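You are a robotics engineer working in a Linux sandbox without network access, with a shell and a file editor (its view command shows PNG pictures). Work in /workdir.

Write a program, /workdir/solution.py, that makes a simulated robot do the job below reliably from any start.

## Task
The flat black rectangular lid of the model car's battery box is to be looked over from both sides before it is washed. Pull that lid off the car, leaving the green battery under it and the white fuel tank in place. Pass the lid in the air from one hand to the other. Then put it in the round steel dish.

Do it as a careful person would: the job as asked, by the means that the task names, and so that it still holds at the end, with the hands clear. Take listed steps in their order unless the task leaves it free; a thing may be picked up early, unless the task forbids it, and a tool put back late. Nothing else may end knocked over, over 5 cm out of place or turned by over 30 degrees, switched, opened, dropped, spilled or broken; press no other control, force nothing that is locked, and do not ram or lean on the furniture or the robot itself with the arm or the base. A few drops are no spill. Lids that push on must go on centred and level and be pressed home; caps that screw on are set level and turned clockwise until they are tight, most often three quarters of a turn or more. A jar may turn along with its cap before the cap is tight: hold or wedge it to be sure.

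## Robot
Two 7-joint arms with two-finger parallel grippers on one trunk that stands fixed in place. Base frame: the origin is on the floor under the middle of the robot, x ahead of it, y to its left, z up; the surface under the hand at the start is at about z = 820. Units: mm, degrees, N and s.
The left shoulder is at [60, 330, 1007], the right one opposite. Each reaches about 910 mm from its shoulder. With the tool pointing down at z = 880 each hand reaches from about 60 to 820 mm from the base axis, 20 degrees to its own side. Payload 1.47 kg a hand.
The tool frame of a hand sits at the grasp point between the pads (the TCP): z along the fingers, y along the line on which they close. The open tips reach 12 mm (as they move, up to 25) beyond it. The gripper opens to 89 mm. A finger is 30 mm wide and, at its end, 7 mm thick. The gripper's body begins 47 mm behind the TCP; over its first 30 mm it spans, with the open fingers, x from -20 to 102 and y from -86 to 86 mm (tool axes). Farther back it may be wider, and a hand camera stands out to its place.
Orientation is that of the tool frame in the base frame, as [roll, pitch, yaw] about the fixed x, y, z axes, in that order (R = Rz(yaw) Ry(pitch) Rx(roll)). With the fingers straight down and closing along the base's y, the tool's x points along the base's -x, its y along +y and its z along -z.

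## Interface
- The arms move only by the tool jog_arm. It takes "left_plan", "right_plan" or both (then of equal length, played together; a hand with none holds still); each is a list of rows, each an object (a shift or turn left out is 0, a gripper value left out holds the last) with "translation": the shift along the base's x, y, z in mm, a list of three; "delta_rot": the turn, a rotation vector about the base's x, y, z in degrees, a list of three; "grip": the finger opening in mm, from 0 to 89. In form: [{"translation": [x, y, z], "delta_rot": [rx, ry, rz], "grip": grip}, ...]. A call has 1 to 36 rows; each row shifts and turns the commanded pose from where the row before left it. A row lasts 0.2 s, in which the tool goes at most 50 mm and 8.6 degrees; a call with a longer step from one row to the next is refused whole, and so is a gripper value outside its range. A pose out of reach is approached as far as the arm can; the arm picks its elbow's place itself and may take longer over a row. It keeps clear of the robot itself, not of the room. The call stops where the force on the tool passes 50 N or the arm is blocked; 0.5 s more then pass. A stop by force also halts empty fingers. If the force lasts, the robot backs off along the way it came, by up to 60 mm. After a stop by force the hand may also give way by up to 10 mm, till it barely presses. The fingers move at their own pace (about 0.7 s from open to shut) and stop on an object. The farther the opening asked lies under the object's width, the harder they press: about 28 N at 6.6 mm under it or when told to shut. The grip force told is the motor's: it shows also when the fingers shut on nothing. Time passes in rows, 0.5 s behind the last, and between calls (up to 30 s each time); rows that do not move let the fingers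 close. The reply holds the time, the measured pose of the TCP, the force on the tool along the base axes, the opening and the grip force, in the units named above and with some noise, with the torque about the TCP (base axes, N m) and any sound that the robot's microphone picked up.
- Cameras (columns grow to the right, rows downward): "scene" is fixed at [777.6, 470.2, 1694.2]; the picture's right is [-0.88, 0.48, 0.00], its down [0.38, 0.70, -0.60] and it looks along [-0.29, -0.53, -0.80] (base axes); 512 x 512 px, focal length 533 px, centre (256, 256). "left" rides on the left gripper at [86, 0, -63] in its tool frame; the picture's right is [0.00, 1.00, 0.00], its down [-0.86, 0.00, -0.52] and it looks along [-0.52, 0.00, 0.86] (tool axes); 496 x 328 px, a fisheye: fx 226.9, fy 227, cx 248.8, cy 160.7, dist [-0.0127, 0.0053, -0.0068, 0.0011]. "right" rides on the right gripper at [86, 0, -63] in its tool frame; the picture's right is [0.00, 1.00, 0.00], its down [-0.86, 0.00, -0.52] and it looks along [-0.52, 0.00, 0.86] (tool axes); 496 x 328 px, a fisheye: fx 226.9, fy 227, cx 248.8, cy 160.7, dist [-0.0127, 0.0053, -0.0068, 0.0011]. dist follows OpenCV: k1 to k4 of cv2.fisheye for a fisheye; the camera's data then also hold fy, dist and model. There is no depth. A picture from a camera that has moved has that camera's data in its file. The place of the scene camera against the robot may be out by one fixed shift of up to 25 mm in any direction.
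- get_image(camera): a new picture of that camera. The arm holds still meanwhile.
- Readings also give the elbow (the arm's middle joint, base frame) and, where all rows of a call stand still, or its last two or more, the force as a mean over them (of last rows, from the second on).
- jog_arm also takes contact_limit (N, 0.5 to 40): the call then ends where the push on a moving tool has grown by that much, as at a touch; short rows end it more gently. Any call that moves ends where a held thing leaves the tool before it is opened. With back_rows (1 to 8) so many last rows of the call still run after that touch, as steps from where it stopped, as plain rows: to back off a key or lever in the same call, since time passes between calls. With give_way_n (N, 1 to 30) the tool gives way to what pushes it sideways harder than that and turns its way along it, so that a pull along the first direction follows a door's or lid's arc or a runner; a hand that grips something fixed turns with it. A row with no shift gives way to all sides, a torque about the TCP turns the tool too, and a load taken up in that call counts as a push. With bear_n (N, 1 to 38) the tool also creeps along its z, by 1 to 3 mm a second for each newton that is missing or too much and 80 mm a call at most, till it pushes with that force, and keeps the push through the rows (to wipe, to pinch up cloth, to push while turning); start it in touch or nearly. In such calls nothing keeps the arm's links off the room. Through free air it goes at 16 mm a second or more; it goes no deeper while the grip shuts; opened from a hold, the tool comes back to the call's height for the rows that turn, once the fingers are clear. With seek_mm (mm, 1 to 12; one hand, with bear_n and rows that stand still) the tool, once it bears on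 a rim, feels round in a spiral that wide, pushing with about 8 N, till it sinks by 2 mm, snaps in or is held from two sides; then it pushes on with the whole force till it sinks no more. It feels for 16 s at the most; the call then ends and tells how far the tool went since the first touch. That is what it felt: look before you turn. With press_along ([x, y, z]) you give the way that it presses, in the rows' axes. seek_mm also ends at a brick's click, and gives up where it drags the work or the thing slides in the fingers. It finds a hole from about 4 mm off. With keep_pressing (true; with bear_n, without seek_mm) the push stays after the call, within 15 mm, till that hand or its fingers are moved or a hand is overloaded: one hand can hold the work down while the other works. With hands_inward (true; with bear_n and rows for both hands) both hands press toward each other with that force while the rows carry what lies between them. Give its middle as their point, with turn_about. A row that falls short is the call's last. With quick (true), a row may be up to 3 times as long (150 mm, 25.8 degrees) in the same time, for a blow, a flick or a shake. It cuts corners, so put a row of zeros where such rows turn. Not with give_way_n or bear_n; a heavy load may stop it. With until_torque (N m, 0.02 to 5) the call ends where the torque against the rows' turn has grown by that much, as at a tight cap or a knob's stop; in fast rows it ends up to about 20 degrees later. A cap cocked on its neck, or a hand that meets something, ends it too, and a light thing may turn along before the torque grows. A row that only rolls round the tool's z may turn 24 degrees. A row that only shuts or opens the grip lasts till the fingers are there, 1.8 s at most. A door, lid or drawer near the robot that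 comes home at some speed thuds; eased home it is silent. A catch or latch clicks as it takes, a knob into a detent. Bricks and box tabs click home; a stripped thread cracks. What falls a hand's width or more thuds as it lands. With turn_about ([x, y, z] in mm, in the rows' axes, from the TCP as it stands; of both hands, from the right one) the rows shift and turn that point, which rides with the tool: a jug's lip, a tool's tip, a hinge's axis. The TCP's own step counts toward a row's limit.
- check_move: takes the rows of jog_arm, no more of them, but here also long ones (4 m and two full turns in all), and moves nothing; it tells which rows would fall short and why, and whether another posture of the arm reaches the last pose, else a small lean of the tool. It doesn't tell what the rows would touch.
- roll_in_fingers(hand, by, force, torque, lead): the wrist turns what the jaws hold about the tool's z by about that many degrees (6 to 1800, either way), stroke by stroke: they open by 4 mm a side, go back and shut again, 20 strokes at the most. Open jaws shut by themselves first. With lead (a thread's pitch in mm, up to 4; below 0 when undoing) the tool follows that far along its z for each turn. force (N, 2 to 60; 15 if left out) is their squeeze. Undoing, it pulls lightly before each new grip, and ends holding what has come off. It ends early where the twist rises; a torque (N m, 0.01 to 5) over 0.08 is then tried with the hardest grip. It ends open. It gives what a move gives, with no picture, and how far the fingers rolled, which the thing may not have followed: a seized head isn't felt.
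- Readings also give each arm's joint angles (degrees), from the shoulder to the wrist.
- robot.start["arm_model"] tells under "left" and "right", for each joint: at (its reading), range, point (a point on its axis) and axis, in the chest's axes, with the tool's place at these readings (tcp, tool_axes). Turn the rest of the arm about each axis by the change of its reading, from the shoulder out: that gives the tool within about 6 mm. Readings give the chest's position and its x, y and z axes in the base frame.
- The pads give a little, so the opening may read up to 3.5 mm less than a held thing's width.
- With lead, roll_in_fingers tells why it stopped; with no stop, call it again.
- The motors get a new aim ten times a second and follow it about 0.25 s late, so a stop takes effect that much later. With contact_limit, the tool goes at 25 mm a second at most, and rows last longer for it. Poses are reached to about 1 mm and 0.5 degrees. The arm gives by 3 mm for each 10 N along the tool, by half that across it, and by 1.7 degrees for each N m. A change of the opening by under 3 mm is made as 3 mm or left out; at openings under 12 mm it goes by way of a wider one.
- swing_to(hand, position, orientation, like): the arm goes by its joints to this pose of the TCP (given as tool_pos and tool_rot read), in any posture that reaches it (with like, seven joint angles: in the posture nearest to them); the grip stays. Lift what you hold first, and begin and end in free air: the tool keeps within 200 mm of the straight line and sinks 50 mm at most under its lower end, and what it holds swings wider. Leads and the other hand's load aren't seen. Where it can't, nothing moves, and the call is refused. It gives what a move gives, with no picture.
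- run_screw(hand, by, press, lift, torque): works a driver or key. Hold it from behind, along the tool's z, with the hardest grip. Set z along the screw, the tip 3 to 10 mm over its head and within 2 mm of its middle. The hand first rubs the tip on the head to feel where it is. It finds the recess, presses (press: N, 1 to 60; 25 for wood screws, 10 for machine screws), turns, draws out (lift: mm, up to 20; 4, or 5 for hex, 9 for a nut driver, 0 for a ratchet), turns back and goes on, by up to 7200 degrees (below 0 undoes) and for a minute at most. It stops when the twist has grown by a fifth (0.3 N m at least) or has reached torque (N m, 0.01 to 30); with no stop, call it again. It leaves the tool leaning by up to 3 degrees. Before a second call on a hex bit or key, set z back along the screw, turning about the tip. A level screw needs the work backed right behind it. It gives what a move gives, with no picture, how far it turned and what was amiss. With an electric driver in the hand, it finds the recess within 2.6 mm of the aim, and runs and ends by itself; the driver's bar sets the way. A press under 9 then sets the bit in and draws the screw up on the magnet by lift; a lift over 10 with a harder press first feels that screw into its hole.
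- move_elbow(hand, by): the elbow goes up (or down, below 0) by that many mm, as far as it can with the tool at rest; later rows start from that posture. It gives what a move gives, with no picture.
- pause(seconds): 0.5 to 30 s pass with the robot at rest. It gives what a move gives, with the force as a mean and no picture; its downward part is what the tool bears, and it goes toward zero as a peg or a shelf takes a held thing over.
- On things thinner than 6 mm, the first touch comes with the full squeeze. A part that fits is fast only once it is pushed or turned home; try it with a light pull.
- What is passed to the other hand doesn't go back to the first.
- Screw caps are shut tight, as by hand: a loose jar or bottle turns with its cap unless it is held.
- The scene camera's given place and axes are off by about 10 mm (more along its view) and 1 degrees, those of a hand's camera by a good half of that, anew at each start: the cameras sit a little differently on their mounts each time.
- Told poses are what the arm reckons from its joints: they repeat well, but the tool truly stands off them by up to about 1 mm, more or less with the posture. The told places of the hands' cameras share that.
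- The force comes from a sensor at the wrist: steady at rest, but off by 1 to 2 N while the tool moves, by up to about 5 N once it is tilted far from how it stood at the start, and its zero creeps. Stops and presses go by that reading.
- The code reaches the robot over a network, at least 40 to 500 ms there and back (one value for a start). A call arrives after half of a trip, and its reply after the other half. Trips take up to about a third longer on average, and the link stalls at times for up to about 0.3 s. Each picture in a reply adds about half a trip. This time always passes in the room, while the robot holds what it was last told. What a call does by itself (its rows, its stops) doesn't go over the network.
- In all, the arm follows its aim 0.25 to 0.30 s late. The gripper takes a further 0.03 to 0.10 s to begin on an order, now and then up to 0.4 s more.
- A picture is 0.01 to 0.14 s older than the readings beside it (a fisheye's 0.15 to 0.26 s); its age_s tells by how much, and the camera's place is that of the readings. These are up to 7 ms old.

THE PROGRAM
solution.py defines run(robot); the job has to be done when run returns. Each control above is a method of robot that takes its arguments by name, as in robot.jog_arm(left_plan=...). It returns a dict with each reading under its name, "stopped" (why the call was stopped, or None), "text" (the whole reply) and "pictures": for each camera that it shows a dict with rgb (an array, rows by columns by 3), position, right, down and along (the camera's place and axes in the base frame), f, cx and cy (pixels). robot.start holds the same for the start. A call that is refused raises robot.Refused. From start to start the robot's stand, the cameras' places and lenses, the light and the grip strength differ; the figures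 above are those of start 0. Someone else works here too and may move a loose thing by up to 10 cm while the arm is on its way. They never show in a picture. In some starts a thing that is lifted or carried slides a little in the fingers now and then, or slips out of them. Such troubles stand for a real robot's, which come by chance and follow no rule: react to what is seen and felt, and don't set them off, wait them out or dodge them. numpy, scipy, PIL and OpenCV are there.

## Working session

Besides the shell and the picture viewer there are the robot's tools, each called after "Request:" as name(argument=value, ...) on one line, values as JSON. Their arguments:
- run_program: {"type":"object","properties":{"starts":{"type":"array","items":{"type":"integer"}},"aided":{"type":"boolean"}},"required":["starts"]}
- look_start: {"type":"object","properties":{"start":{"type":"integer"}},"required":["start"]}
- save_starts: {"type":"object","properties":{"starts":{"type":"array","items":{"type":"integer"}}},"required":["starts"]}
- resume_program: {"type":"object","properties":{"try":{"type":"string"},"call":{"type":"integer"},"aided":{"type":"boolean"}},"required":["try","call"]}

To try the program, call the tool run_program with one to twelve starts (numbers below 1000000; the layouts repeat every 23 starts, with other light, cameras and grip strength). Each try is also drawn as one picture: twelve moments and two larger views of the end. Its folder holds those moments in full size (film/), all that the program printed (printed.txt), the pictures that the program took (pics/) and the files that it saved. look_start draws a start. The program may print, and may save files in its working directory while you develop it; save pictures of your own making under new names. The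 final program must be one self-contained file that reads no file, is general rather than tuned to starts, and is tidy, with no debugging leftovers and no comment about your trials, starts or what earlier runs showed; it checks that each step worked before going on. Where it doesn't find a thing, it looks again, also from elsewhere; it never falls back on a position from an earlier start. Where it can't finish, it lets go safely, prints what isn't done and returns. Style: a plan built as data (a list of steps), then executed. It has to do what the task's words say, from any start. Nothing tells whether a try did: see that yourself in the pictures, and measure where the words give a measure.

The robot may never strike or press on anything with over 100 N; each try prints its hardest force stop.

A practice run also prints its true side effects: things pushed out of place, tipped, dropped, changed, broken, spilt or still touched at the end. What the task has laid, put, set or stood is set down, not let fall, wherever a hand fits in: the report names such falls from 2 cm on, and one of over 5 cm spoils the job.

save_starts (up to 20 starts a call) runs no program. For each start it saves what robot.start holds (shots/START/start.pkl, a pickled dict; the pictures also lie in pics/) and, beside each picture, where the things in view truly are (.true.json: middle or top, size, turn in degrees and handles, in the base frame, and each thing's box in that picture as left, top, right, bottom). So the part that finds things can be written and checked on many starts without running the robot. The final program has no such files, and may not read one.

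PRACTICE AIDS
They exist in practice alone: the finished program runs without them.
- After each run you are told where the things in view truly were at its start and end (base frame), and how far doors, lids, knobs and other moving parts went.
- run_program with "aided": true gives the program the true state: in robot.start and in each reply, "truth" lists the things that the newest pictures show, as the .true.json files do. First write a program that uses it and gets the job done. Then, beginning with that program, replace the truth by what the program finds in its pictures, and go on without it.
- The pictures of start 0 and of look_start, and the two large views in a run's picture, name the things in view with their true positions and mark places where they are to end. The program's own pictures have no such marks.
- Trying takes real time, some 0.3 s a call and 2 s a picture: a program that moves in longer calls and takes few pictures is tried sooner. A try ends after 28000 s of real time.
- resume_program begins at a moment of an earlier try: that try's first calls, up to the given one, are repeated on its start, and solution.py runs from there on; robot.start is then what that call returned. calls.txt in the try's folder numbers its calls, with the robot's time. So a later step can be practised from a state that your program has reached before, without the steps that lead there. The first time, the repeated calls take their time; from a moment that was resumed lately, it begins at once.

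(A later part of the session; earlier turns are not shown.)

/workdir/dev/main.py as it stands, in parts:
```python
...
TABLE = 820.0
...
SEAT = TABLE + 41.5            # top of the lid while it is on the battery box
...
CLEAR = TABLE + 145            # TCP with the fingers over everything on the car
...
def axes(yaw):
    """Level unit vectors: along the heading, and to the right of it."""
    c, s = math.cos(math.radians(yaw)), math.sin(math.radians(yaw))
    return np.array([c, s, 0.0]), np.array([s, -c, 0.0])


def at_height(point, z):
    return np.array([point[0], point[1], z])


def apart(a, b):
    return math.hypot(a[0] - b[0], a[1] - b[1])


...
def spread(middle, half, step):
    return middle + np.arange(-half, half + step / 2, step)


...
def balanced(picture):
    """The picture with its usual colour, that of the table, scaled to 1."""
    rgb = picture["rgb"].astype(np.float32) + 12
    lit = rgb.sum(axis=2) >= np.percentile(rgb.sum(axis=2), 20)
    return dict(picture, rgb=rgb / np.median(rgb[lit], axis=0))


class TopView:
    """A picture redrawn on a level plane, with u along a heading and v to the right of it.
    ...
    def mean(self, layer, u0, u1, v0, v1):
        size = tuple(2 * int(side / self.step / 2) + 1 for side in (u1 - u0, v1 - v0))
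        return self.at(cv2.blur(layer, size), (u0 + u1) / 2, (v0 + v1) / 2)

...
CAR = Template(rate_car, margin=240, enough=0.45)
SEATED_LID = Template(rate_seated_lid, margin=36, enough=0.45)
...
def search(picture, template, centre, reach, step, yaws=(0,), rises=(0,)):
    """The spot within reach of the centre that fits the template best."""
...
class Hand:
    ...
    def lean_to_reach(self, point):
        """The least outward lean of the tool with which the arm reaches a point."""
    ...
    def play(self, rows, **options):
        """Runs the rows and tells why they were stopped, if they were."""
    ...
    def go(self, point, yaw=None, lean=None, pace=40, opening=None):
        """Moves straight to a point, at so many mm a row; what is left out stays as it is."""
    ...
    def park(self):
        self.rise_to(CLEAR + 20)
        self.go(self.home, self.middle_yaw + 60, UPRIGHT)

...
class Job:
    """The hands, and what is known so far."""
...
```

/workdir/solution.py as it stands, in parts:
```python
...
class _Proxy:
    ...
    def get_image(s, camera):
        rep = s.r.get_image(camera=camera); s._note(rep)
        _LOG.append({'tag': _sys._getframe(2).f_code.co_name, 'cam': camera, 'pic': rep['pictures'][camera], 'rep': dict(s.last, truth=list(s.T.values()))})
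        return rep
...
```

```bash
cd /workdir && cat > dev/t_seat3.py <<'E'
import sys,pickle,glob; sys.path.insert(0,'dev')
import numpy as np, cv2, main as M
from main import *
from multiprocessing import Pool
cv2.setNumThreads(1)
np.set_printoptions(precision=1,suppress=True)
def loc0(picture, guess, reach, swing):
    spot = search(picture, SEATED_LID, guess.place, reach, 1, spread(guess.yaw, swing, 3))
    return search(picture, SEATED_LID, spot.place, 3, 1 / 3, spread(spot.yaw, 3, 0.5))
def loc1(picture, guess, reach, swing):
    spot = search(picture, SEATED_LID, at_height(guess.place,SEAT), reach, 1, spread(guess.yaw, swing, 3), spread(0,24,8))
    return search(picture, SEATED_LID, spot.place, 4, 1 / 3, spread(spot.yaw, 3, 0.5), spread(0,4,4))
def one(a):
    f,sh=a
    L=pickle.load(open(f,'rb')); P=[e for e in L if e['cam']=='left' and e['tag']=='look_from'][:3]
    t=[t for t in P[0]['rep']['truth'] if t['name']=='battery box lid'][0]; c=np.array(t['centre'],float)
    pics=[balanced(dict(e['pic'],position=np.array(e['pic']['position'])+sh*np.array(e['pic']['along']))) for e in P]
    out=[]
    for locate in (loc0,loc1):
        car = search(pics[0], CAR, at_height(c,SEAT), 130, 4, spread(123, 24, 3))
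        rough=locate(pics[0],car,40,12)
        S=[locate(p,rough,40 if locate is loc1 else 30,6) for p in pics[1:]]
        m=(S[0].place+S[1].place)/2-c; u,v=axes(123)
        out.append([rough.score,S[0].score,S[1].score,apart(S[0].place,S[1].place),m@u,m@v,(S[0].yaw+S[1].yaw)/2-123,S[0].place[2]-SEAT,S[1].place[2]-SEAT])
    return f.split('/')[1],sh,out
if __name__=='__main__':
    F=sorted(glob.glob('runs/014*/log.pkl'))[::2]+sorted(glob.glob('runs/017*/log.pkl'))[::2]
    with Pool(2) as p: A=p.map(one,[(f,sh) for sh in (0,-25,25) for f in F])
    for n,sh,out in A: print(n[9:].ljust(2),'%3d'%sh,*['| %.2f %.2f %.2f ap %2.0f u %4.1f v %4.1f y %4.1f z %3.0f %3.0f'%tuple(o) for o in out])
E
time python3 dev/t_seat3.py
```

```text
10   0 | 0.69 0.80 0.84 ap  5 u  0.1 v  1.2 y -0.2 z   0   0 | 0.69 0.80 0.84 ap  5 u  0.1 v  1.2 y -0.2 z   0   0
22   0 | 0.63 0.71 0.64 ap  4 u -0.3 v -0.7 y -0.5 z   0   0 | 0.70 0.80 0.76 ap 10 u -1.6 v  0.8 y -0.2 z  -8  -8
25   0 | 0.76 0.78 0.78 ap 14 u -0.7 v -0.4 y  0.2 z   0   0 | 0.78 0.80 0.78 ap 15 u -0.7 v  0.6 y  0.2 z  -4  -4
28   0 | 0.65 0.76 0.78 ap 20 u  0.1 v  1.3 y  0.0 z   0   0 | 0.69 0.77 0.79 ap 15 u  0.2 v  2.2 y  0.5 z  -4  -4
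31   0 | 0.75 0.78 0.80 ap  5 u -0.6 v  1.1 y -0.2 z   0   0 | 0.77 0.79 0.80 ap  7 u  0.7 v  1.4 y -0.2 z  -4   0
33   0 | 0.73 0.76 0.83 ap  6 u  0.2 v  0.8 y  0.2 z   0   0 | 0.73 0.76 0.83 ap  6 u  0.2 v  0.8 y  0.2 z   0   0
34   0 | 0.66 0.74 0.71 ap  6 u -1.5 v -0.5 y  0.2 z   0   0 | 0.70 0.77 0.73 ap  8 u -1.8 v  0.3 y  0.5 z  -4  -4
36   0 | 0.79 0.81 0.77 ap 14 u -0.4 v  0.2 y -0.5 z   0   0 | 0.79 0.81 0.77 ap 11 u  0.9 v -0.3 y -0.8 z   0   4
38   0 | 0.71 0.79 0.78 ap  6 u -0.3 v  1.3 y -0.8 z   0   0 | 0.72 0.79 0.78 ap  6 u -0.3 v  1.2 y -0.8 z   0   0
40   0 | 0.61 0.74 0.69 ap 15 u -0.8 v -0.6 y -0.8 z   0   0 | 0.67 0.78 0.73 ap 11 u -0.7 v  1.2 y -0.8 z  -8  -8
42   0 | 0.73 0.81 0.83 ap  9 u -1.5 v -0.8 y -0.8 z   0   0 | 0.74 0.82 0.83 ap 12 u  0.0 v -0.5 y -0.8 z  -4   0
44   0 | 0.66 0.74 0.76 ap  4 u -0.7 v -0.8 y -0.8 z   0   0 | 0.67 0.74 0.77 ap  8 u -0.6 v -0.0 y -0.2 z  -4  -4
10 -25 | 0.55 0.62 0.64 ap  8 u  4.7 v  4.3 y  1.0 z   0   0 | 0.69 0.80 0.84 ap 25 u -0.3 v  0.6 y -0.2 z  24  20
22 -25 | 0.63 0.64 0.61 ap  5 u  2.4 v  2.0 y  0.2 z   0   0 | 0.70 0.79 0.76 ap 15 u  1.0 v -0.3 y -0.5 z  12  12
25 -25 | 0.63 0.63 0.61 ap 16 u  3.5 v  4.0 y  1.0 z   0   0 | 0.78 0.80 0.78 ap 24 u  1.2 v  0.2 y  0.5 z  16  16
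28 -25 | 0.55 0.61 0.63 ap 19 u  6.3 v  4.4 y  1.0 z   0   0 | 0.69 0.77 0.79 ap 41 u  1.5 v  0.7 y  0.5 z  20  16
31 -25 | 0.61 0.63 0.61 ap  8 u  3.8 v  3.6 y  0.8 z   0   0 | 0.76 0.79 0.81 ap 21 u  2.0 v -0.0 y  0.0 z  20  20
33 -25 | 0.57 0.57 0.62 ap 10 u  4.5 v  3.9 y  1.0 z   0   0 | 0.73 0.76 0.82 ap 25 u -0.4 v  0.2 y  0.5 z  24  20
34 -25 | 0.57 0.60 0.56 ap  8 u  2.1 v  2.8 y  1.2 z   0   0 | 0.70 0.77 0.73 ap 19 u -0.1 v -0.5 y  0.5 z  16  16
36 -25 | 0.63 0.62 0.57 ap  9 u 12.9 v  3.9 y  1.5 z   0   0 | 0.79 0.81 0.77 ap 20 u  1.3 v -1.3 y -0.8 z  24  24
38 -25 | 0.57 0.64 0.60 ap  4 u  5.2 v  4.6 y  0.2 z   0   0 | 0.72 0.79 0.78 ap 29 u  2.4 v  0.2 y -0.8 z  20  20
40 -25 | 0.56 0.62 0.58 ap 14 u  3.4 v  3.4 y -0.2 z   0   0 | 0.67 0.78 0.73 ap 29 u -0.2 v  0.3 y -0.8 z  16  12
42 -25 | 0.59 0.66 0.64 ap 14 u  2.0 v  2.1 y -0.2 z   0   0 | 0.74 0.82 0.83 ap 15 u  0.3 v -1.4 y -0.8 z  20  20
44 -25 | 0.52 0.58 0.58 ap  7 u  3.7 v  2.9 y  0.5 z   0   0 | 0.67 0.75 0.76 ap 21 u -0.3 v -1.1 y -0.5 z  20  16
10  25 | 0.51 0.57 0.52 ap 34 u -58.4 v -30.2 y  0.0 z   0   0 | 0.58 0.65 0.85 ap 51 u -34.4 v -15.9 y -0.5 z -24 -20
22  25 | 0.55 0.57 0.47 ap 10 u -74.4 v -34.4 y -3.2 z   0   0 | 0.57 0.62 0.59 ap  8 u -107.2 v -0.1 y -4.0 z -24  16
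25  25 | 0.64 0.64 0.53 ap 16 u -68.1 v -34.3 y -3.0 z   0   0 | 0.64 0.64 0.74 ap 75 u -46.0 v -14.9 y -0.5 z   0 -24
28  25 | 0.58 0.63 0.47 ap 28 u -70.1 v -31.3 y -3.0 z   0   0 | 0.61 0.64 0.60 ap 43 u -90.4 v -13.6 y  2.0 z -16  16
31  25 | 0.58 0.60 0.50 ap 29 u -81.8 v -17.0 y -2.2 z   0   0 | 0.73 0.79 0.80 ap 33 u -3.3 v  2.9 y  0.2 z -24 -24
33  25 | 0.55 0.56 0.51 ap 14 u -67.5 v -29.8 y  3.8 z   0   0 | 0.73 0.76 0.82 ap 27 u -0.8 v  1.2 y  0.2 z -20 -20
34  25 | 0.55 0.60 0.55 ap 13 u -69.2 v -33.2 y -3.2 z   0   0 | 0.57 0.59 0.58 ap 43 u -81.3 v -17.0 y  2.0 z -24  24
36  25 | 0.60 0.58 0.59 ap  6 u -67.5 v -35.8 y -4.2 z   0   0 | 0.79 0.81 0.77 ap 33 u -0.8 v  0.3 y -0.8 z -20 -16
38  25 | 0.52 0.60 0.54 ap 18 u -68.8 v -32.8 y -4.2 z   0   0 | 0.72 0.80 0.78 ap 22 u -1.6 v  2.8 y -0.8 z -24 -20
40  25 | 0.50 0.59 0.55 ap 21 u -68.8 v -34.7 y -3.8 z   0   0 | 0.54 0.57 0.58 ap  9 u -70.7 v -35.5 y -3.8 z -20  -8
42  25 | 0.54 0.55 0.48 ap 10 u -67.1 v -35.1 y -3.5 z   0   0 | 0.59 0.63 0.83 ap 42 u -36.5 v -17.4 y -1.0 z -24 -24
44  25 | 0.54 0.60 0.56 ap 14 u -68.0 v -34.9 y -3.2 z   0   0 | 0.58 0.58 0.77 ap 66 u -44.1 v -16.9 y  0.8 z -20 -24
real	0m29.740s
user	0m48.212s
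sys	0m6.430s
```

```bash
cd /workdir && cat > dev/cal.py <<'E'

# ======== calibration experiment ========
import pickle as _pk
def run(robot):
    job = Job(robot); out = {}
    for hand, side in ((job.right, -1), (job.left, 1)):
        p = np.array([460, 230*side, TABLE])
        for yaw in (60, 120):
            u, v = axes(yaw*side)
            pics = []
            for ahead, aside in ((46, 45), (46, -45), (-14, 0)):
                q = at_height(p + ahead*u + aside*v, CLEAR)
                hand.go(q, yaw*side, hand.lean_to_reach(q), opening=89); hand.play([{}])
                pics.append(robot.get_image(camera=hand.name)["pictures"][hand.name])
            out[hand.name, yaw] = (p, pics)
        hand.park()
    _pk.dump(out, open('cal.pkl', 'wb'))
E
cat dev/main.py dev/cal.py > solution.py
```

```text
(no output)
```

Request:
run_program(starts=[7,12,16,19,20,24,29,33,35,47])

```text
start 7: the program ran to its end; ended at 35 s after 40 calls; force stops 0; side effects: none; picture: runs/019_start7/film.png
truly, at the start (base frame, mm): model car middle [741.0, 128.0, 880.0], turned -57.0 degrees; battery box lid middle [717.0, 110.0, 860.0], turned -57.0 degrees; steel parts dish middle [500.0, 0.0, 832.0], turned -90.0 degrees; front foam wheel middle [616.0, 173.0, 850.0], turned -57.0 degrees; front left steering knuckle middle [624.0, 178.0, 850.0], turned to -0.0 degrees (shut -18.0, open 18.0)
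truly, at the end (base frame, mm): model car middle [741.0, 128.0, 880.0], turned -57.0 degrees; battery box lid middle [717.0, 110.0, 860.0], turned -57.0 degrees; steel parts dish middle [500.0, 0.0, 832.0], turned -90.0 degrees; wheel nut middle [608.0, 168.0, 850.0], turned -57.0 degrees; front foam wheel middle [616.0, 173.0, 850.0], turned -57.0 degrees; front left steering knuckle middle [624.0, 178.0, 850.0], turned to -0.0 degrees (shut -18.0, open 18.0); front left suspension arm middle [652.0, 189.0, 841.0], turned to -0.0 degrees (shut 0.0, open 4.0); front left tie rod middle [670.0, 168.0, 849.0], turned to 0.0 degrees (shut -20.0, open 20.0); exhaust coupler middle [655.0, 115.0, 833.0], turned -90.0 degrees; front belt pulley middle [671.0, 137.0, 842.0], turned to 1.4 degrees (shut 0.0, open 360.0); exhaust coupler middle [667.0, 100.0, 833.0], turned -90.0 degrees
truly, parts that move: front left steering knuckle turns from -18 (shut) to 18 (open) degrees: -0 at the start, -0 to -0 on the way, -0 at the end; rear left suspension arm turns from 0 (shut) to 4 (open) degrees: -0 at the start, -0 to -0 on the way, -0 at the end; bench scale tare button slides from 0 (shut) to 2 (open) mm: -0 at the start, -0 to -0 on the way, -0 at the end; rear belt pulley turns from 0 (shut) to 360 (open) degrees: 1.9 at the start, 1.9 to 1.9 on the way, 1.9 at the end; rear left axle turns from 0 (shut) to 360 (open) degrees: -1 at the start, -1 to -1 on the way, -1 at the end; front left suspension arm turns from 0 (shut) to 4 (open) degrees: -0 at the start, -0 to -0 on the way, -0 at the end; front left tie rod turns from -20 (shut) to 20 (open) degrees: 0 at the start, 0 to 0 on the way, 0 at the end; front belt pulley turns from 0 (shut) to 360 (open) degrees: 1.4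 at the start, 1.4 to 1.4 on the way, 1.4 at the end

start 12: the program ran to its end; ended at 52 s after 40 calls; force stops 0; side effects: none; picture: runs/019_start12/film.png
truly, at the start (base frame, mm): model car middle [741.0, 128.0, 880.0], turned -57.0 degrees; battery box lid middle [717.0, 110.0, 860.0], turned -57.0 degrees; steel parts dish middle [500.0, 0.0, 832.0], turned -90.0 degrees; front foam wheel middle [616.0, 173.0, 850.0], turned -57.0 degrees; front left steering knuckle middle [624.0, 178.0, 850.0], turned to -0.0 degrees (shut -18.0, open 18.0); front left suspension arm middle [652.0, 189.0, 841.0], turned to -0.0 degrees (shut 0.0, open 4.0); front left tie rod middle [670.0, 168.0, 849.0], turned to 0.0 degrees (shut -20.0, open 20.0); exhaust coupler middle [655.0, 115.0, 833.0], turned -90.0 degrees; front belt pulley middle [671.0, 137.0, 842.0], turned to 1.4 degrees (shut 0.0, open 360.0); exhaust coupler middle [667.0, 100.0, 833.0], turned -90.0 degrees
truly, at the end (base frame, mm): model car middle [741.0, 128.0, 880.0], turned -57.0 degrees; battery box lid middle [717.0, 110.0, 860.0], turned -57.0 degrees; steel parts dish middle [500.0, 0.0, 832.0], turned -90.0 degrees; wheel nut middle [608.0, 168.0, 850.0], turned -57.0 degrees; front foam wheel middle [616.0, 173.0, 850.0], turned -57.0 degrees; front left steering knuckle middle [624.0, 178.0, 850.0], turned to -0.0 degrees (shut -18.0, open 18.0); front left suspension arm middle [652.0, 189.0, 841.0], turned to -0.0 degrees (shut 0.0, open 4.0); front left tie rod middle [670.0, 168.0, 849.0], turned to 0.0 degrees (shut -20.0, open 20.0); exhaust coupler middle [655.0, 115.0, 833.0], turned -90.0 degrees; front belt pulley middle [671.0, 137.0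, 842.0], turned to 1.4 degrees (shut 0.0, open 360.0); exhaust coupler middle [667.0, 100.0, 833.0], turned -90.0 degrees
truly, parts that move: front left steering knuckle turns from -18 (shut) to 18 (open) degrees: -0 at the start, -0 to -0 on the way, -0 at the end; front left suspension arm turns from 0 (shut) to 4 (open) degrees: -0 at the start, -0 to -0 on the way, -0 at the end; front left tie rod turns from -20 (shut) to 20 (open) degrees: 0 at the start, 0 to 0 on the way, 0 at the end; front belt pulley turns from 0 (shut) to 360 (open) degrees: 1.4 at the start, 1.4 to 1.4 on the way, 1.4 at the end; bench scale tare button slides from 0 (shut) to 2 (open) mm: -0 at the start, -0 to -0 on the way, -0 at the end; rear left suspension arm turns from 0 (shut) to 4 (open) degrees: -0 at the start, -0 to -0 on the way, -0 at the end; rear belt pulley turns from 0 (shut) to 360 (open) degrees: 1.9 at the start, 1.9 to 1.9 on the way, 1.9 at the end; front right suspension arm turns from 0 (shut) to 4 (open) degrees: -0 at the start, -0 to -0 on the way, -0 at the end

start 16: the program ran to its end; ended at 54 s after 40 calls; force stops 0; side effects: none; picture: runs/019_start16/film.png
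truly, at the start (base frame, mm): model car middle [741.0, 128.0, 880.0], turned -57.0 degrees; battery box lid middle [717.0, 110.0, 860.0], turned -57.0 degrees; steel parts dish middle [500.0, 0.0, 832.0], turned -90.0 degrees
truly, at the end (base frame, mm): model car middle [741.0, 128.0, 880.0], turned -57.0 degrees; battery box lid middle [717.0, 110.0, 860.0], turned -57.0 degrees; steel parts dish middle [500.0, 0.0, 832.0], turned -90.0 degrees; wheel nut middle [608.0, 168.0, 850.0], turned -57.0 degrees; front foam wheel middle [616.0, 173.0, 850.0], turned -57.0 degrees; front left suspension arm middle [652.0, 189.0, 841.0], turned to -0.0 degrees (shut 0.0, open 4.0); front left tie rod middle [670.0, 168.0, 849.0], turned to 0.0 degrees (shut -20.0, open 20.0); exhaust coupler middle [655.0, 115.0, 833.0], turned -90.0 degrees; front belt pulley middle [671.0, 137.0, 842.0], turned to 1.4 degrees (shut 0.0, open 360.0); exhaust coupler middle [667.0, 100.0, 833.0], turned -90.0 degrees
truly, parts that move: rear left suspension arm turns from 0 (shut) to 4 (open) degrees: -0 at the start, -0 to -0 on the way, -0 at the end; bench scale tare button slides from 0 (shut) to 2 (open) mm: -0 at the start, -0 to -0 on the way, -0 at the end; rear belt pulley turns from 0 (shut) to 360 (open) degrees: 1.9 at the start, 1.9 to 1.9 on the way, 1.9 at the end; front left suspension arm turns from 0 (shut) to 4 (open) degrees: -0 at the start, -0 to -0 on the way, -0 at the end; front left tie rod turns from -20 (shut) to 20 (open) degrees: 0 at the start, 0 to 0 on the way, 0 at the end; front belt pulley turns from 0 (shut) to 360 (open) degrees: 1.4 at the start, 1.4 to 1.4 on the way, 1.4 at the end; front right suspension arm turns from 0 (shut) to 4 (open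) degrees: -0 at the start, -0 to -0 on the way, -0 at the end; front right tie rod turns from -20 (shut) to 20 (open) degrees: 0 at the start, 0 to 0 on the way, 0 at the end

start 19: the program ran to its end; ended at 52 s after 40 calls; force stops 0; side effects: none; picture: runs/019_start19/film.png
truly, at the start (base frame, mm): model car middle [741.0, 78.0, 880.0], turned -57.0 degrees; battery box lid middle [717.0, 60.0, 860.0], turned -57.0 degrees; steel parts dish middle [500.0, -50.0, 832.0], turned -90.0 degrees; front foam wheel middle [616.0, 123.0, 850.0], turned -57.0 degrees; clutch shoe middle [667.0, -54.0, 822.0], turned -51.0 degrees
truly, at the end (base frame, mm): model car middle [741.0, 78.0, 880.0], turned -57.0 degrees; battery box lid middle [717.0, 60.0, 860.0], turned -57.0 degrees; steel parts dish middle [500.0, -50.0, 832.0], turned -90.0 degrees; wheel nut middle [608.0, 118.0, 850.0], turned -57.0 degrees; front foam wheel middle [616.0, 123.0, 850.0], turned -57.0 degrees; front left steering knuckle middle [624.0, 128.0, 850.0], turned to -0.0 degrees (shut -18.0, open 18.0); front left suspension arm middle [652.0, 139.0, 841.0], turned to -0.0 degrees (shut 0.0, open 4.0); front left tie rod middle [670.0, 118.0, 849.0], turned to 0.0 degrees (shut -20.0, open 20.0); nitro engine middle [702.0, -237.0, 865.0], turned -110.0 degrees; front belt pulley middle [671.0, 87.0, 842.0], turned to 1.4 degrees (shut 0.0, open 360.0)
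truly, parts that move: bench scale tare button slides from 0 (shut) to 2 (open) mm: -0 at the start, -0 to -0 on the way, -0 at the end; rear left suspension arm turns from 0 (shut) to 4 (open) degrees: -0 at the start, -0 to -0 on the way, -0 at the end; rear belt pulley turns from 0 (shut) to 360 (open) degrees: 1.9 at the start, 1.9 to 1.9 on the way, 1.9 at the end; front belt pulley turns from 0 (shut) to 360 (open) degrees: 1.4 at the start, 1.4 to 1.4 on the way, 1.4 at the end; front left steering knuckle turns from -18 (shut) to 18 (open) degrees: -0 at the start, -0 to -0 on the way, -0 at the end; front left suspension arm turns from 0 (shut) to 4 (open) degrees: -0 at the start, -0 to -0 on the way, -0 at the end; front left tie rod turns from -20 (shut) to 20 (open) degrees: 0 at the start, 0 to 0 on the way, 0 at the end; front right suspension arm turns from 0 (shut) to 4 (open) degrees: -0 at the start, -0 to -0 on the way, -0 at the end

start 20: the program ran to its end; ended at 41 s after 40 calls; force stops 0; side effects: none; picture: runs/019_start20/film.png
truly, at the start (base frame, mm): model car middle [741.0, 78.0, 880.0], turned -57.0 degrees; battery box lid middle [717.0, 60.0, 860.0], turned -57.0 degrees; steel parts dish middle [500.0, -50.0, 832.0], turned -90.0 degrees; front foam wheel middle [616.0, 123.0, 850.0], turned -57.0 degrees; front left steering knuckle middle [624.0, 128.0, 850.0], turned to -0.0 degrees (shut -18.0, open 18.0); front left suspension arm middle [652.0, 139.0, 841.0], turned to -0.0 degrees (shut 0.0, open 4.0)
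truly, at the end (base frame, mm): model car middle [741.0, 78.0, 880.0], turned -57.0 degrees; battery box lid middle [717.0, 60.0, 860.0], turned -57.0 degrees; steel parts dish middle [500.0, -50.0, 832.0], turned -90.0 degrees; wheel nut middle [608.0, 118.0, 850.0], turned -57.0 degrees; front foam wheel middle [616.0, 123.0, 850.0], turned -57.0 degrees; front left steering knuckle middle [624.0, 128.0, 850.0], turned to -0.0 degrees (shut -18.0, open 18.0); front left suspension arm middle [652.0, 139.0, 841.0], turned to -0.0 degrees (shut 0.0, open 4.0); front left tie rod middle [670.0, 118.0, 849.0], turned to 0.0 degrees (shut -20.0, open 20.0); nitro engine middle [702.0, -237.0, 865.0], turned -110.0 degrees; front belt pulley middle [671.0, 87.0, 842.0], turned to 1.4 degrees (shut 0.0, open 360.0)
truly, parts that move: front left steering knuckle turns from -18 (shut) to 18 (open) degrees: -0 at the start, -0 to -0 on the way, -0 at the end; front left suspension arm turns from 0 (shut) to 4 (open) degrees: -0 at the start, -0 to -0 on the way, -0 at the end; rear left suspension arm turns from 0 (shut) to 4 (open) degrees: -0 at the start, -0 to -0 on the way, -0 at the end; bench scale tare button slides from 0 (shut) to 2 (open) mm: -0 at the start, -0 to -0 on the way, -0 at the end; rear belt pulley turns from 0 (shut) to 360 (open) degrees: 1.9 at the start, 1.9 to 1.9 on the way, 1.9 at the end; front left tie rod turns from -20 (shut) to 20 (open) degrees: 0 at the start, 0 to 0 on the way, 0 at the end; front right suspension arm turns from 0 (shut) to 4 (open) degrees: -0 at the start, -0 to -0 on the way, -0 at the end; front belt pulley turns from 0 (shut) to 360 (open) degrees: 1.4 at the start, 1.4 to 1.4 on the way, 1.4 at the end

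start 24: the program ran to its end; ended at 55 s after 40 calls; force stops 0; side effects: none; picture: runs/019_start24/film.png
truly, at the start (base frame, mm): model car middle [741.0, 128.0, 880.0], turned -57.0 degrees; battery box lid middle [717.0, 110.0, 860.0], turned -57.0 degrees; steel parts dish middle [500.0, 0.0, 832.0], turned -90.0 degrees; front foam wheel middle [616.0, 173.0, 850.0], turned -57.0 degrees; front left steering knuckle middle [624.0, 178.0, 850.0], turned to -0.0 degrees (shut -18.0, open 18.0)
truly, at the end (base frame, mm): model car middle [741.0, 128.0, 880.0], turned -57.0 degrees; battery box lid middle [717.0, 110.0, 860.0], turned -57.0 degrees; steel parts dish middle [500.0, 0.0, 832.0], turned -90.0 degrees; wheel nut middle [608.0, 168.0, 850.0], turned -57.0 degrees; front foam wheel middle [616.0, 173.0, 850.0], turned -57.0 degrees; front left steering knuckle middle [624.0, 178.0, 850.0], turned to -0.0 degrees (shut -18.0, open 18.0); front left suspension arm middle [652.0, 189.0, 841.0], turned to -0.0 degrees (shut 0.0, open 4.0); front left tie rod middle [670.0, 168.0, 849.0], turned to 0.0 degrees (shut -20.0, open 20.0); exhaust coupler middle [655.0, 115.0, 833.0], turned -90.0 degrees; front belt pulley middle [671.0, 137.0, 842.0], turned to 1.4 degrees (shut 0.0, open 360.0); exhaust coupler middle [667.0, 100.0, 833.0], turned -90.0 degrees
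truly, parts that move: front left steering knuckle turns from -18 (shut) to 18 (open) degrees: -0 at the start, -0 to -0 on the way, -0 at the end; bench scale tare button slides from 0 (shut) to 2 (open) mm: -0 at the start, -0 to -0 on the way, -0 at the end; rear left suspension arm turns from 0 (shut) to 4 (open) degrees: -0 at the start, -0 to -0 on the way, -0 at the end; rear belt pulley turns from 0 (shut) to 360 (open) degrees: 1.9 at the start, 1.9 to 1.9 on the way, 1.9 at the end; rear left axle turns from 0 (shut) to 360 (open) degrees: -1 at the start, -1 to -1 on the way, -1 at the end; front left suspension arm turns from 0 (shut) to 4 (open) degrees: -0 at the start, -0 to -0 on the way, -0 at the end; front left tie rod turns from -20 (shut) to 20 (open) degrees: 0 at the start, 0 to 0 on the way, 0 at the end; front belt pulley turns from 0 (shut) to 360 (open) degrees: 1.4 at the start, 1.4 to 1.4 on the way, 1.4 at the end

start 29: the program ran to its end; ended at 46 s after 40 calls; force stops 0; side effects: none; picture: runs/019_start29/film.png
truly, at the start (base frame, mm): model car middle [691.0, 78.0, 880.0], turned -57.0 degrees; battery box lid middle [667.0, 60.0, 860.0], turned -57.0 degrees; steel parts dish middle [450.0, -50.0, 832.0], turned -90.0 degrees; front foam wheel middle [566.0, 123.0, 850.0], turned -57.0 degrees; front left steering knuckle middle [574.0, 128.0, 850.0], turned to -0.0 degrees (shut -18.0, open 18.0); front left suspension arm middle [602.0, 139.0, 841.0], turned to -0.0 degrees (shut 0.0, open 4.0); clutch shoe middle [617.0, -54.0, 822.0], turned -51.0 degrees; front left tie rod middle [620.0, 118.0, 849.0], turned to 0.0 degrees (shut -20.0, open 20.0); pinion gear middle [604.0, -11.0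, 824.0], turned -90.0 degrees; clutch shoe middle [619.0, -28.0, 822.0], turned -54.0 degrees; front belt pulley middle [621.0, 87.0, 842.0], turned to 1.4 degrees (shut 0.0, open 360.0); exhaust coupler middle [605.0, 65.0, 833.0], turned -90.0 degrees; clutch nut middle [619.0, 4.0, 830.0], turned -80.0 degrees; nitro engine middle [652.0, -237.0, 865.0], turned -110.0 degrees; exhaust coupler middle [617.0, 50.0, 833.0], turned -90.0 degrees; exhaust coupler middle [631.0, 33.0, 833.0], turned -90.0 degrees
truly, at the end (base frame, mm): model car middle [691.0, 78.0, 880.0], turned -57.0 degrees; battery box lid middle [667.0, 60.0, 860.0], turned -57.0 degrees; steel parts dish middle [450.0, -50.0, 832.0], turned -90.0 degrees; wheel nut middle [558.0, 118.0, 850.0], turned -57.0 degrees; front foam wheel middle [566.0, 123.0, 850.0], turned -57.0 degrees; front left steering knuckle middle [574.0, 128.0, 850.0], turned to -0.0 degrees (shut -18.0, open 18.0); front left suspension arm middle [602.0, 139.0, 841.0], turned to -0.0 degrees (shut 0.0, open 4.0); front left tie rod middle [620.0, 118.0, 849.0], turned to 0.0 degrees (shut -20.0, open 20.0); nitro engine middle [652.0, -237.0, 865.0], turned -110.0 degrees; front belt pulley middle [621.0, 87.0, 842.0], turned to 1.4 degrees (shut 0.0, open 360.0); exhaust coupler middle [605.0, 65.0, 833.0], turned -90.0 degrees; front right suspension arm middle [675.0, 186.0, 841.0], turned to -0.0 degrees (shut 0.0, open 4.0); front right steering knuckle middle [693.0, 206.0, 850.0], turned to -0.0 degrees (shut -18.0, open 18.0); exhaust coupler middle [617.0, 50.0, 833.0], turned -90.0 degrees; front right tie rod middle [688.0, 163.0, 849.0], turned to 0.0 degrees (shut -20.0, open 20.0); clutch shoe middle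 [617.0, -54.0, 822.0], turned -51.0 degrees
truly, parts that move: front left steering knuckle turns from -18 (shut) to 18 (open) degrees: -0 at the start, -0 to -0 on the way, -0 at the end; front left suspension arm turns from 0 (shut) to 4 (open) degrees: -0 at the start, -0 to -0 on the way, -0 at the end; front left tie rod turns from -20 (shut) to 20 (open) degrees: 0 at the start, 0 to 0 on the way, 0 at the end; front belt pulley turns from 0 (shut) to 360 (open) degrees: 1.4 at the start, 1.4 to 1.4 on the way, 1.4 at the end; bench scale tare button slides from 0 (shut) to 2 (open) mm: -0 at the start, -0 to -0 on the way, -0 at the end; rear left suspension arm turns from 0 (shut) to 4 (open) degrees: -0 at the start, -0 to -0 on the way, -0 at the end; rear belt pulley turns from 0 (shut) to 360 (open) degrees: 1.9 at the start, 1.9 to 1.9 on the way, 1.9 at the end; tank lid turns from 0 (shut) to 85 (open) degrees: -0 at the start, -0 to -0 on the way, -0 at the end

start 33: the program ran to its end; ended at 42 s after 40 calls; force stops 0; side effects: none; picture: runs/019_start33/film.png
truly, at the start (base frame, mm): model car middle [741.0, 128.0, 880.0], turned -57.0 degrees; battery box lid middle [717.0, 110.0, 860.0], turned -57.0 degrees; steel parts dish middle [500.0, 0.0, 832.0], turned -90.0 degrees; front foam wheel middle [616.0, 173.0, 850.0], turned -57.0 degrees; front left steering knuckle middle [624.0, 178.0, 850.0], turned to -0.0 degrees (shut -18.0, open 18.0); front left suspension arm middle [652.0, 189.0, 841.0], turned to -0.0 degrees (shut 0.0, open 4.0); front left tie rod middle [670.0, 168.0, 849.0], turned to 0.0 degrees (shut -20.0, open 20.0); front belt pulley middle [671.0, 137.0, 842.0], turned to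 1.4 degrees (shut 0.0, open 360.0); exhaust coupler middle [655.0, 115.0, 833.0], turned -90.0 degrees
truly, at the end (base frame, mm): model car middle [741.0, 128.0, 880.0], turned -57.0 degrees; battery box lid middle [717.0, 110.0, 860.0], turned -57.0 degrees; steel parts dish middle [500.0, 0.0, 832.0], turned -90.0 degrees; wheel nut middle [608.0, 168.0, 850.0], turned -57.0 degrees; front foam wheel middle [616.0, 173.0, 850.0], turned -57.0 degrees; front left steering knuckle middle [624.0, 178.0, 850.0], turned to -0.0 degrees (shut -18.0, open 18.0); front left suspension arm middle [652.0, 189.0, 841.0], turned to -0.0 degrees (shut 0.0, open 4.0); front left tie rod middle [670.0, 168.0, 849.0], turned to 0.0 degrees (shut -20.0, open 20.0); exhaust coupler middle [655.0, 115.0, 833.0], turned -90.0 degrees; front belt pulley middle [671.0, 137.0, 842.0], turned to 1.4 degrees (shut 0.0, open 360.0); exhaust coupler middle [667.0, 100.0, 833.0], turned -90.0 degrees
truly, parts that move: front left steering knuckle turns from -18 (shut) to 18 (open) degrees: -0 at the start, -0 to -0 on the way, -0 at the end; front left suspension arm turns from 0 (shut) to 4 (open) degrees: -0 at the start, -0 to -0 on the way, -0 at the end; front left tie rod turns from -20 (shut) to 20 (open) degrees: 0 at the start, 0 to 0 on the way, 0 at the end; front belt pulley turns from 0 (shut) to 360 (open) degrees: 1.4 at the start, 1.4 to 1.4 on the way, 1.4 at the end; bench scale tare button slides from 0 (shut) to 2 (open) mm: -0 at the start, -0 to -0 on the way, -0 at the end; rear left suspension arm turns from 0 (shut) to 4 (open) degrees: -0 at the start, -0 to -0 on the way, -0 at the end; rear belt pulley turns from 0 (shut) to 360 (open) degrees: 1.9 at the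 start, 1.9 to 1.9 on the way, 1.9 at the end; front right suspension arm turns from 0 (shut) to 4 (open) degrees: -0 at the start, -0 to -0 on the way, -0 at the end

start 35: the program ran to its end; ended at 36 s after 40 calls; force stops 0; side effects: none; picture: runs/019_start35/film.png
truly, at the start (base frame, mm): model car middle [741.0, 128.0, 880.0], turned -57.0 degrees; battery box lid middle [717.0, 110.0, 860.0], turned -57.0 degrees; steel parts dish middle [500.0, 0.0, 832.0], turned -90.0 degrees; front foam wheel middle [616.0, 173.0, 850.0], turned -57.0 degrees; front left steering knuckle middle [624.0, 178.0, 850.0], turned to -0.0 degrees (shut -18.0, open 18.0); pinion gear middle [654.0, 39.0, 824.0], turned -90.0 degrees; clutch shoe middle [667.0, -4.0, 822.0], turned -51.0 degrees
truly, at the end (base frame, mm): model car middle [741.0, 128.0, 880.0], turned -57.0 degrees; battery box lid middle [717.0, 110.0, 860.0], turned -57.0 degrees; steel parts dish middle [500.0, 0.0, 832.0], turned -90.0 degrees; wheel nut middle [608.0, 168.0, 850.0], turned -57.0 degrees; front foam wheel middle [616.0, 173.0, 850.0], turned -57.0 degrees; front left steering knuckle middle [624.0, 178.0, 850.0], turned to -0.0 degrees (shut -18.0, open 18.0); front left suspension arm middle [652.0, 189.0, 841.0], turned to -0.0 degrees (shut 0.0, open 4.0); front left tie rod middle [670.0, 168.0, 849.0], turned to 0.0 degrees (shut -20.0, open 20.0); exhaust coupler middle [655.0, 115.0, 833.0], turned -90.0 degrees; front belt pulley middle [671.0, 137.0, 842.0], turned to 1.4 degrees (shut 0.0, open 360.0); exhaust coupler middle [667.0, 100.0, 833.0], turned -90.0 degrees
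truly, parts that move: front left steering knuckle turns from -18 (shut) to 18 (open) degrees: -0 at the start, -0 to -0 on the way, -0 at the end; rear left suspension arm turns from 0 (shut) to 4 (open) degrees: -0 at the start, -0 to -0 on the way, -0 at the end; bench scale tare button slides from 0 (shut) to 2 (open) mm: -0 at the start, -0 to -0 on the way, -0 at the end; rear belt pulley turns from 0 (shut) to 360 (open) degrees: 1.9 at the start, 1.9 to 1.9 on the way, 1.9 at the end; front left suspension arm turns from 0 (shut) to 4 (open) degrees: -0 at the start, -0 to -0 on the way, -0 at the end; front left tie rod turns from -20 (shut) to 20 (open) degrees: 0 at the start, 0 to 0 on the way, 0 at the end; front belt pulley turns from 0 (shut) to 360 (open) degrees: 1.4 at the start, 1.4 to 1.4 on the way, 1.4 at the end; front right suspension arm turns from 0 (shut) to 4 (open) degrees: -0 at the start, -0 to -0 on the way, -0 at the end

start 47: the program ran to its end; ended at 46 s after 40 calls; force stops 0; side effects: none; picture: runs/019_start47/film.png
truly, at the start (base frame, mm): model car middle [741.0, 128.0, 880.0], turned -57.0 degrees; battery box lid middle [717.0, 110.0, 860.0], turned -57.0 degrees; steel parts dish middle [500.0, 0.0, 832.0], turned -90.0 degrees; front foam wheel middle [616.0, 173.0, 850.0], turned -57.0 degrees; front left suspension arm middle [652.0, 189.0, 841.0], turned to -0.0 degrees (shut 0.0, open 4.0); clutch shoe middle [667.0, -4.0, 822.0], turned -51.0 degrees
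truly, at the end (base frame, mm): model car middle [741.0, 128.0, 880.0], turned -57.0 degrees; battery box lid middle [717.0, 110.0, 860.0], turned -57.0 degrees; steel parts dish middle [500.0, 0.0, 832.0], turned -90.0 degrees; wheel nut middle [608.0, 168.0, 850.0], turned -57.0 degrees; front foam wheel middle [616.0, 173.0, 850.0], turned -57.0 degrees; front left suspension arm middle [652.0, 189.0, 841.0], turned to -0.0 degrees (shut 0.0, open 4.0); front left tie rod middle [670.0, 168.0, 849.0], turned to 0.0 degrees (shut -20.0, open 20.0); exhaust coupler middle [655.0, 115.0, 833.0], turned -90.0 degrees; front belt pulley middle [671.0, 137.0, 842.0], turned to 1.4 degrees (shut 0.0, open 360.0); exhaust coupler middle [667.0, 100.0, 833.0], turned -90.0 degrees
truly, parts that move: front left suspension arm turns from 0 (shut) to 4 (open) degrees: -0 at the start, -0 to -0 on the way, -0 at the end; rear left suspension arm turns from 0 (shut) to 4 (open) degrees: -0 at the start, -0 to -0 on the way, -0 at the end; bench scale tare button slides from 0 (shut) to 2 (open) mm: -0 at the start, -0 to -0 on the way, -0 at the end; rear belt pulley turns from 0 (shut) to 360 (open) degrees: 1.9 at the start, 1.9 to 1.9 on the way, 1.9 at the end; front left tie rod turns from -20 (shut) to 20 (open) degrees: 0 at the start, 0 to 0 on the way, 0 at the end; front belt pulley turns from 0 (shut) to 360 (open) degrees: 1.4 at the start, 1.4 to 1.4 on the way, 1.4 at the end; front right suspension arm turns from 0 (shut) to 4 (open) degrees: -0 at the start, -0 to -0 on the way, -0 at the end; front right steering knuckle turns from -18 (shut) to 18 (open) degrees: -0 at the start, -0 to -0 on the way, -0 at the end
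```

```bash
cd /workdir && cat > dev/t_cal.py <<'E'
import sys,pickle,glob; sys.path.insert(0,'dev')
import numpy as np, cv2, itertools
from main import *
def curve(pictures, centre, s1=1, s2=4, half=110):
    def agreement(rise):
        greys = [TopView(picture, at_height(centre, TABLE + rise), 0, 0, half, 1).grey for picture in pictures]
        grain = [np.tanh((cv2.GaussianBlur(grey, (0, 0), s1) - cv2.GaussianBlur(grey, (0, 0), s2)) / 0.005) for grey in greys]
        return np.mean([np.mean(first * second) for first, second in itertools.combinations(grain, 2)])
    R=spread(0,40,1); c=np.array([agreement(r) for r in R]); i=c.argmax()
    return R[i],c[i],c[np.abs(R-R[i])>10].max(),np.median(c)
for f in sorted(glob.glob('runs/019*/cal.pkl')):
    D=pickle.load(open(f,'rb')); s=f.split('/')[1][9:].ljust(3)
    for k,(p,pics) in D.items():
        P=[balanced(x) for x in pics]
        s+=' | %s %3d %.2f %.2f %.2f'%(k[0][0],*curve(P,p))
        if k==('left',60) and f.split('/')[1][9:] in('35',): cv2.imwrite('view/a.png',np.vstack([np.hstack([x['rgb'] for x in pics]),np.hstack([x['rgb'] for x in D['right',60][1]])])[:,:,::-1])
    print(s)
E
python3 dev/t_cal.py
```

```text
12  | r -13 0.38 0.12 0.00 | r -13 0.38 0.11 0.00 | l   0 0.26 0.11 0.01 | l   0 0.27 0.10 0.01
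16  | r   8 0.40 0.11 0.01 | r   7 0.41 0.12 0.01 | l   5 0.35 0.14 0.01 | l   4 0.35 0.12 0.01
19  | r  -6 0.26 0.10 0.01 | r  -6 0.23 0.09 0.00 | l   3 0.21 0.08 0.00 | l   4 0.21 0.07 -0.00
20  | r  -5 0.41 0.15 0.01 | r  -5 0.39 0.12 0.00 | l   1 0.34 0.14 0.01 | l   1 0.33 0.14 0.01
24  | r   7 0.40 0.12 0.00 | r   7 0.39 0.11 0.00 | l  -1 0.32 0.12 0.01 | l  -1 0.35 0.13 0.01
29  | r   1 0.21 0.09 0.01 | r   1 0.29 0.11 0.01 | l  -5 0.36 0.19 0.06 | l  -5 0.37 0.16 0.03
33  | r -14 0.38 0.13 0.00 | r -14 0.40 0.14 0.01 | l   0 0.36 0.15 0.02 | l  -1 0.36 0.15 0.02
35  | r   1 0.42 0.11 0.01 | r   1 0.40 0.10 0.00 | l   4 0.34 0.13 0.01 | l   4 0.34 0.14 0.01
47  | r  -6 0.34 0.12 -0.00 | r  -6 0.33 0.10 0.01 | l -10 0.28 0.12 0.01 | l  -9 0.28 0.13 0.02
7   | r  23 0.40 0.10 0.01 | r  21 0.39 0.09 0.01 | l   2 0.27 0.10 0.01 | l   2 0.26 0.10 0.00
```

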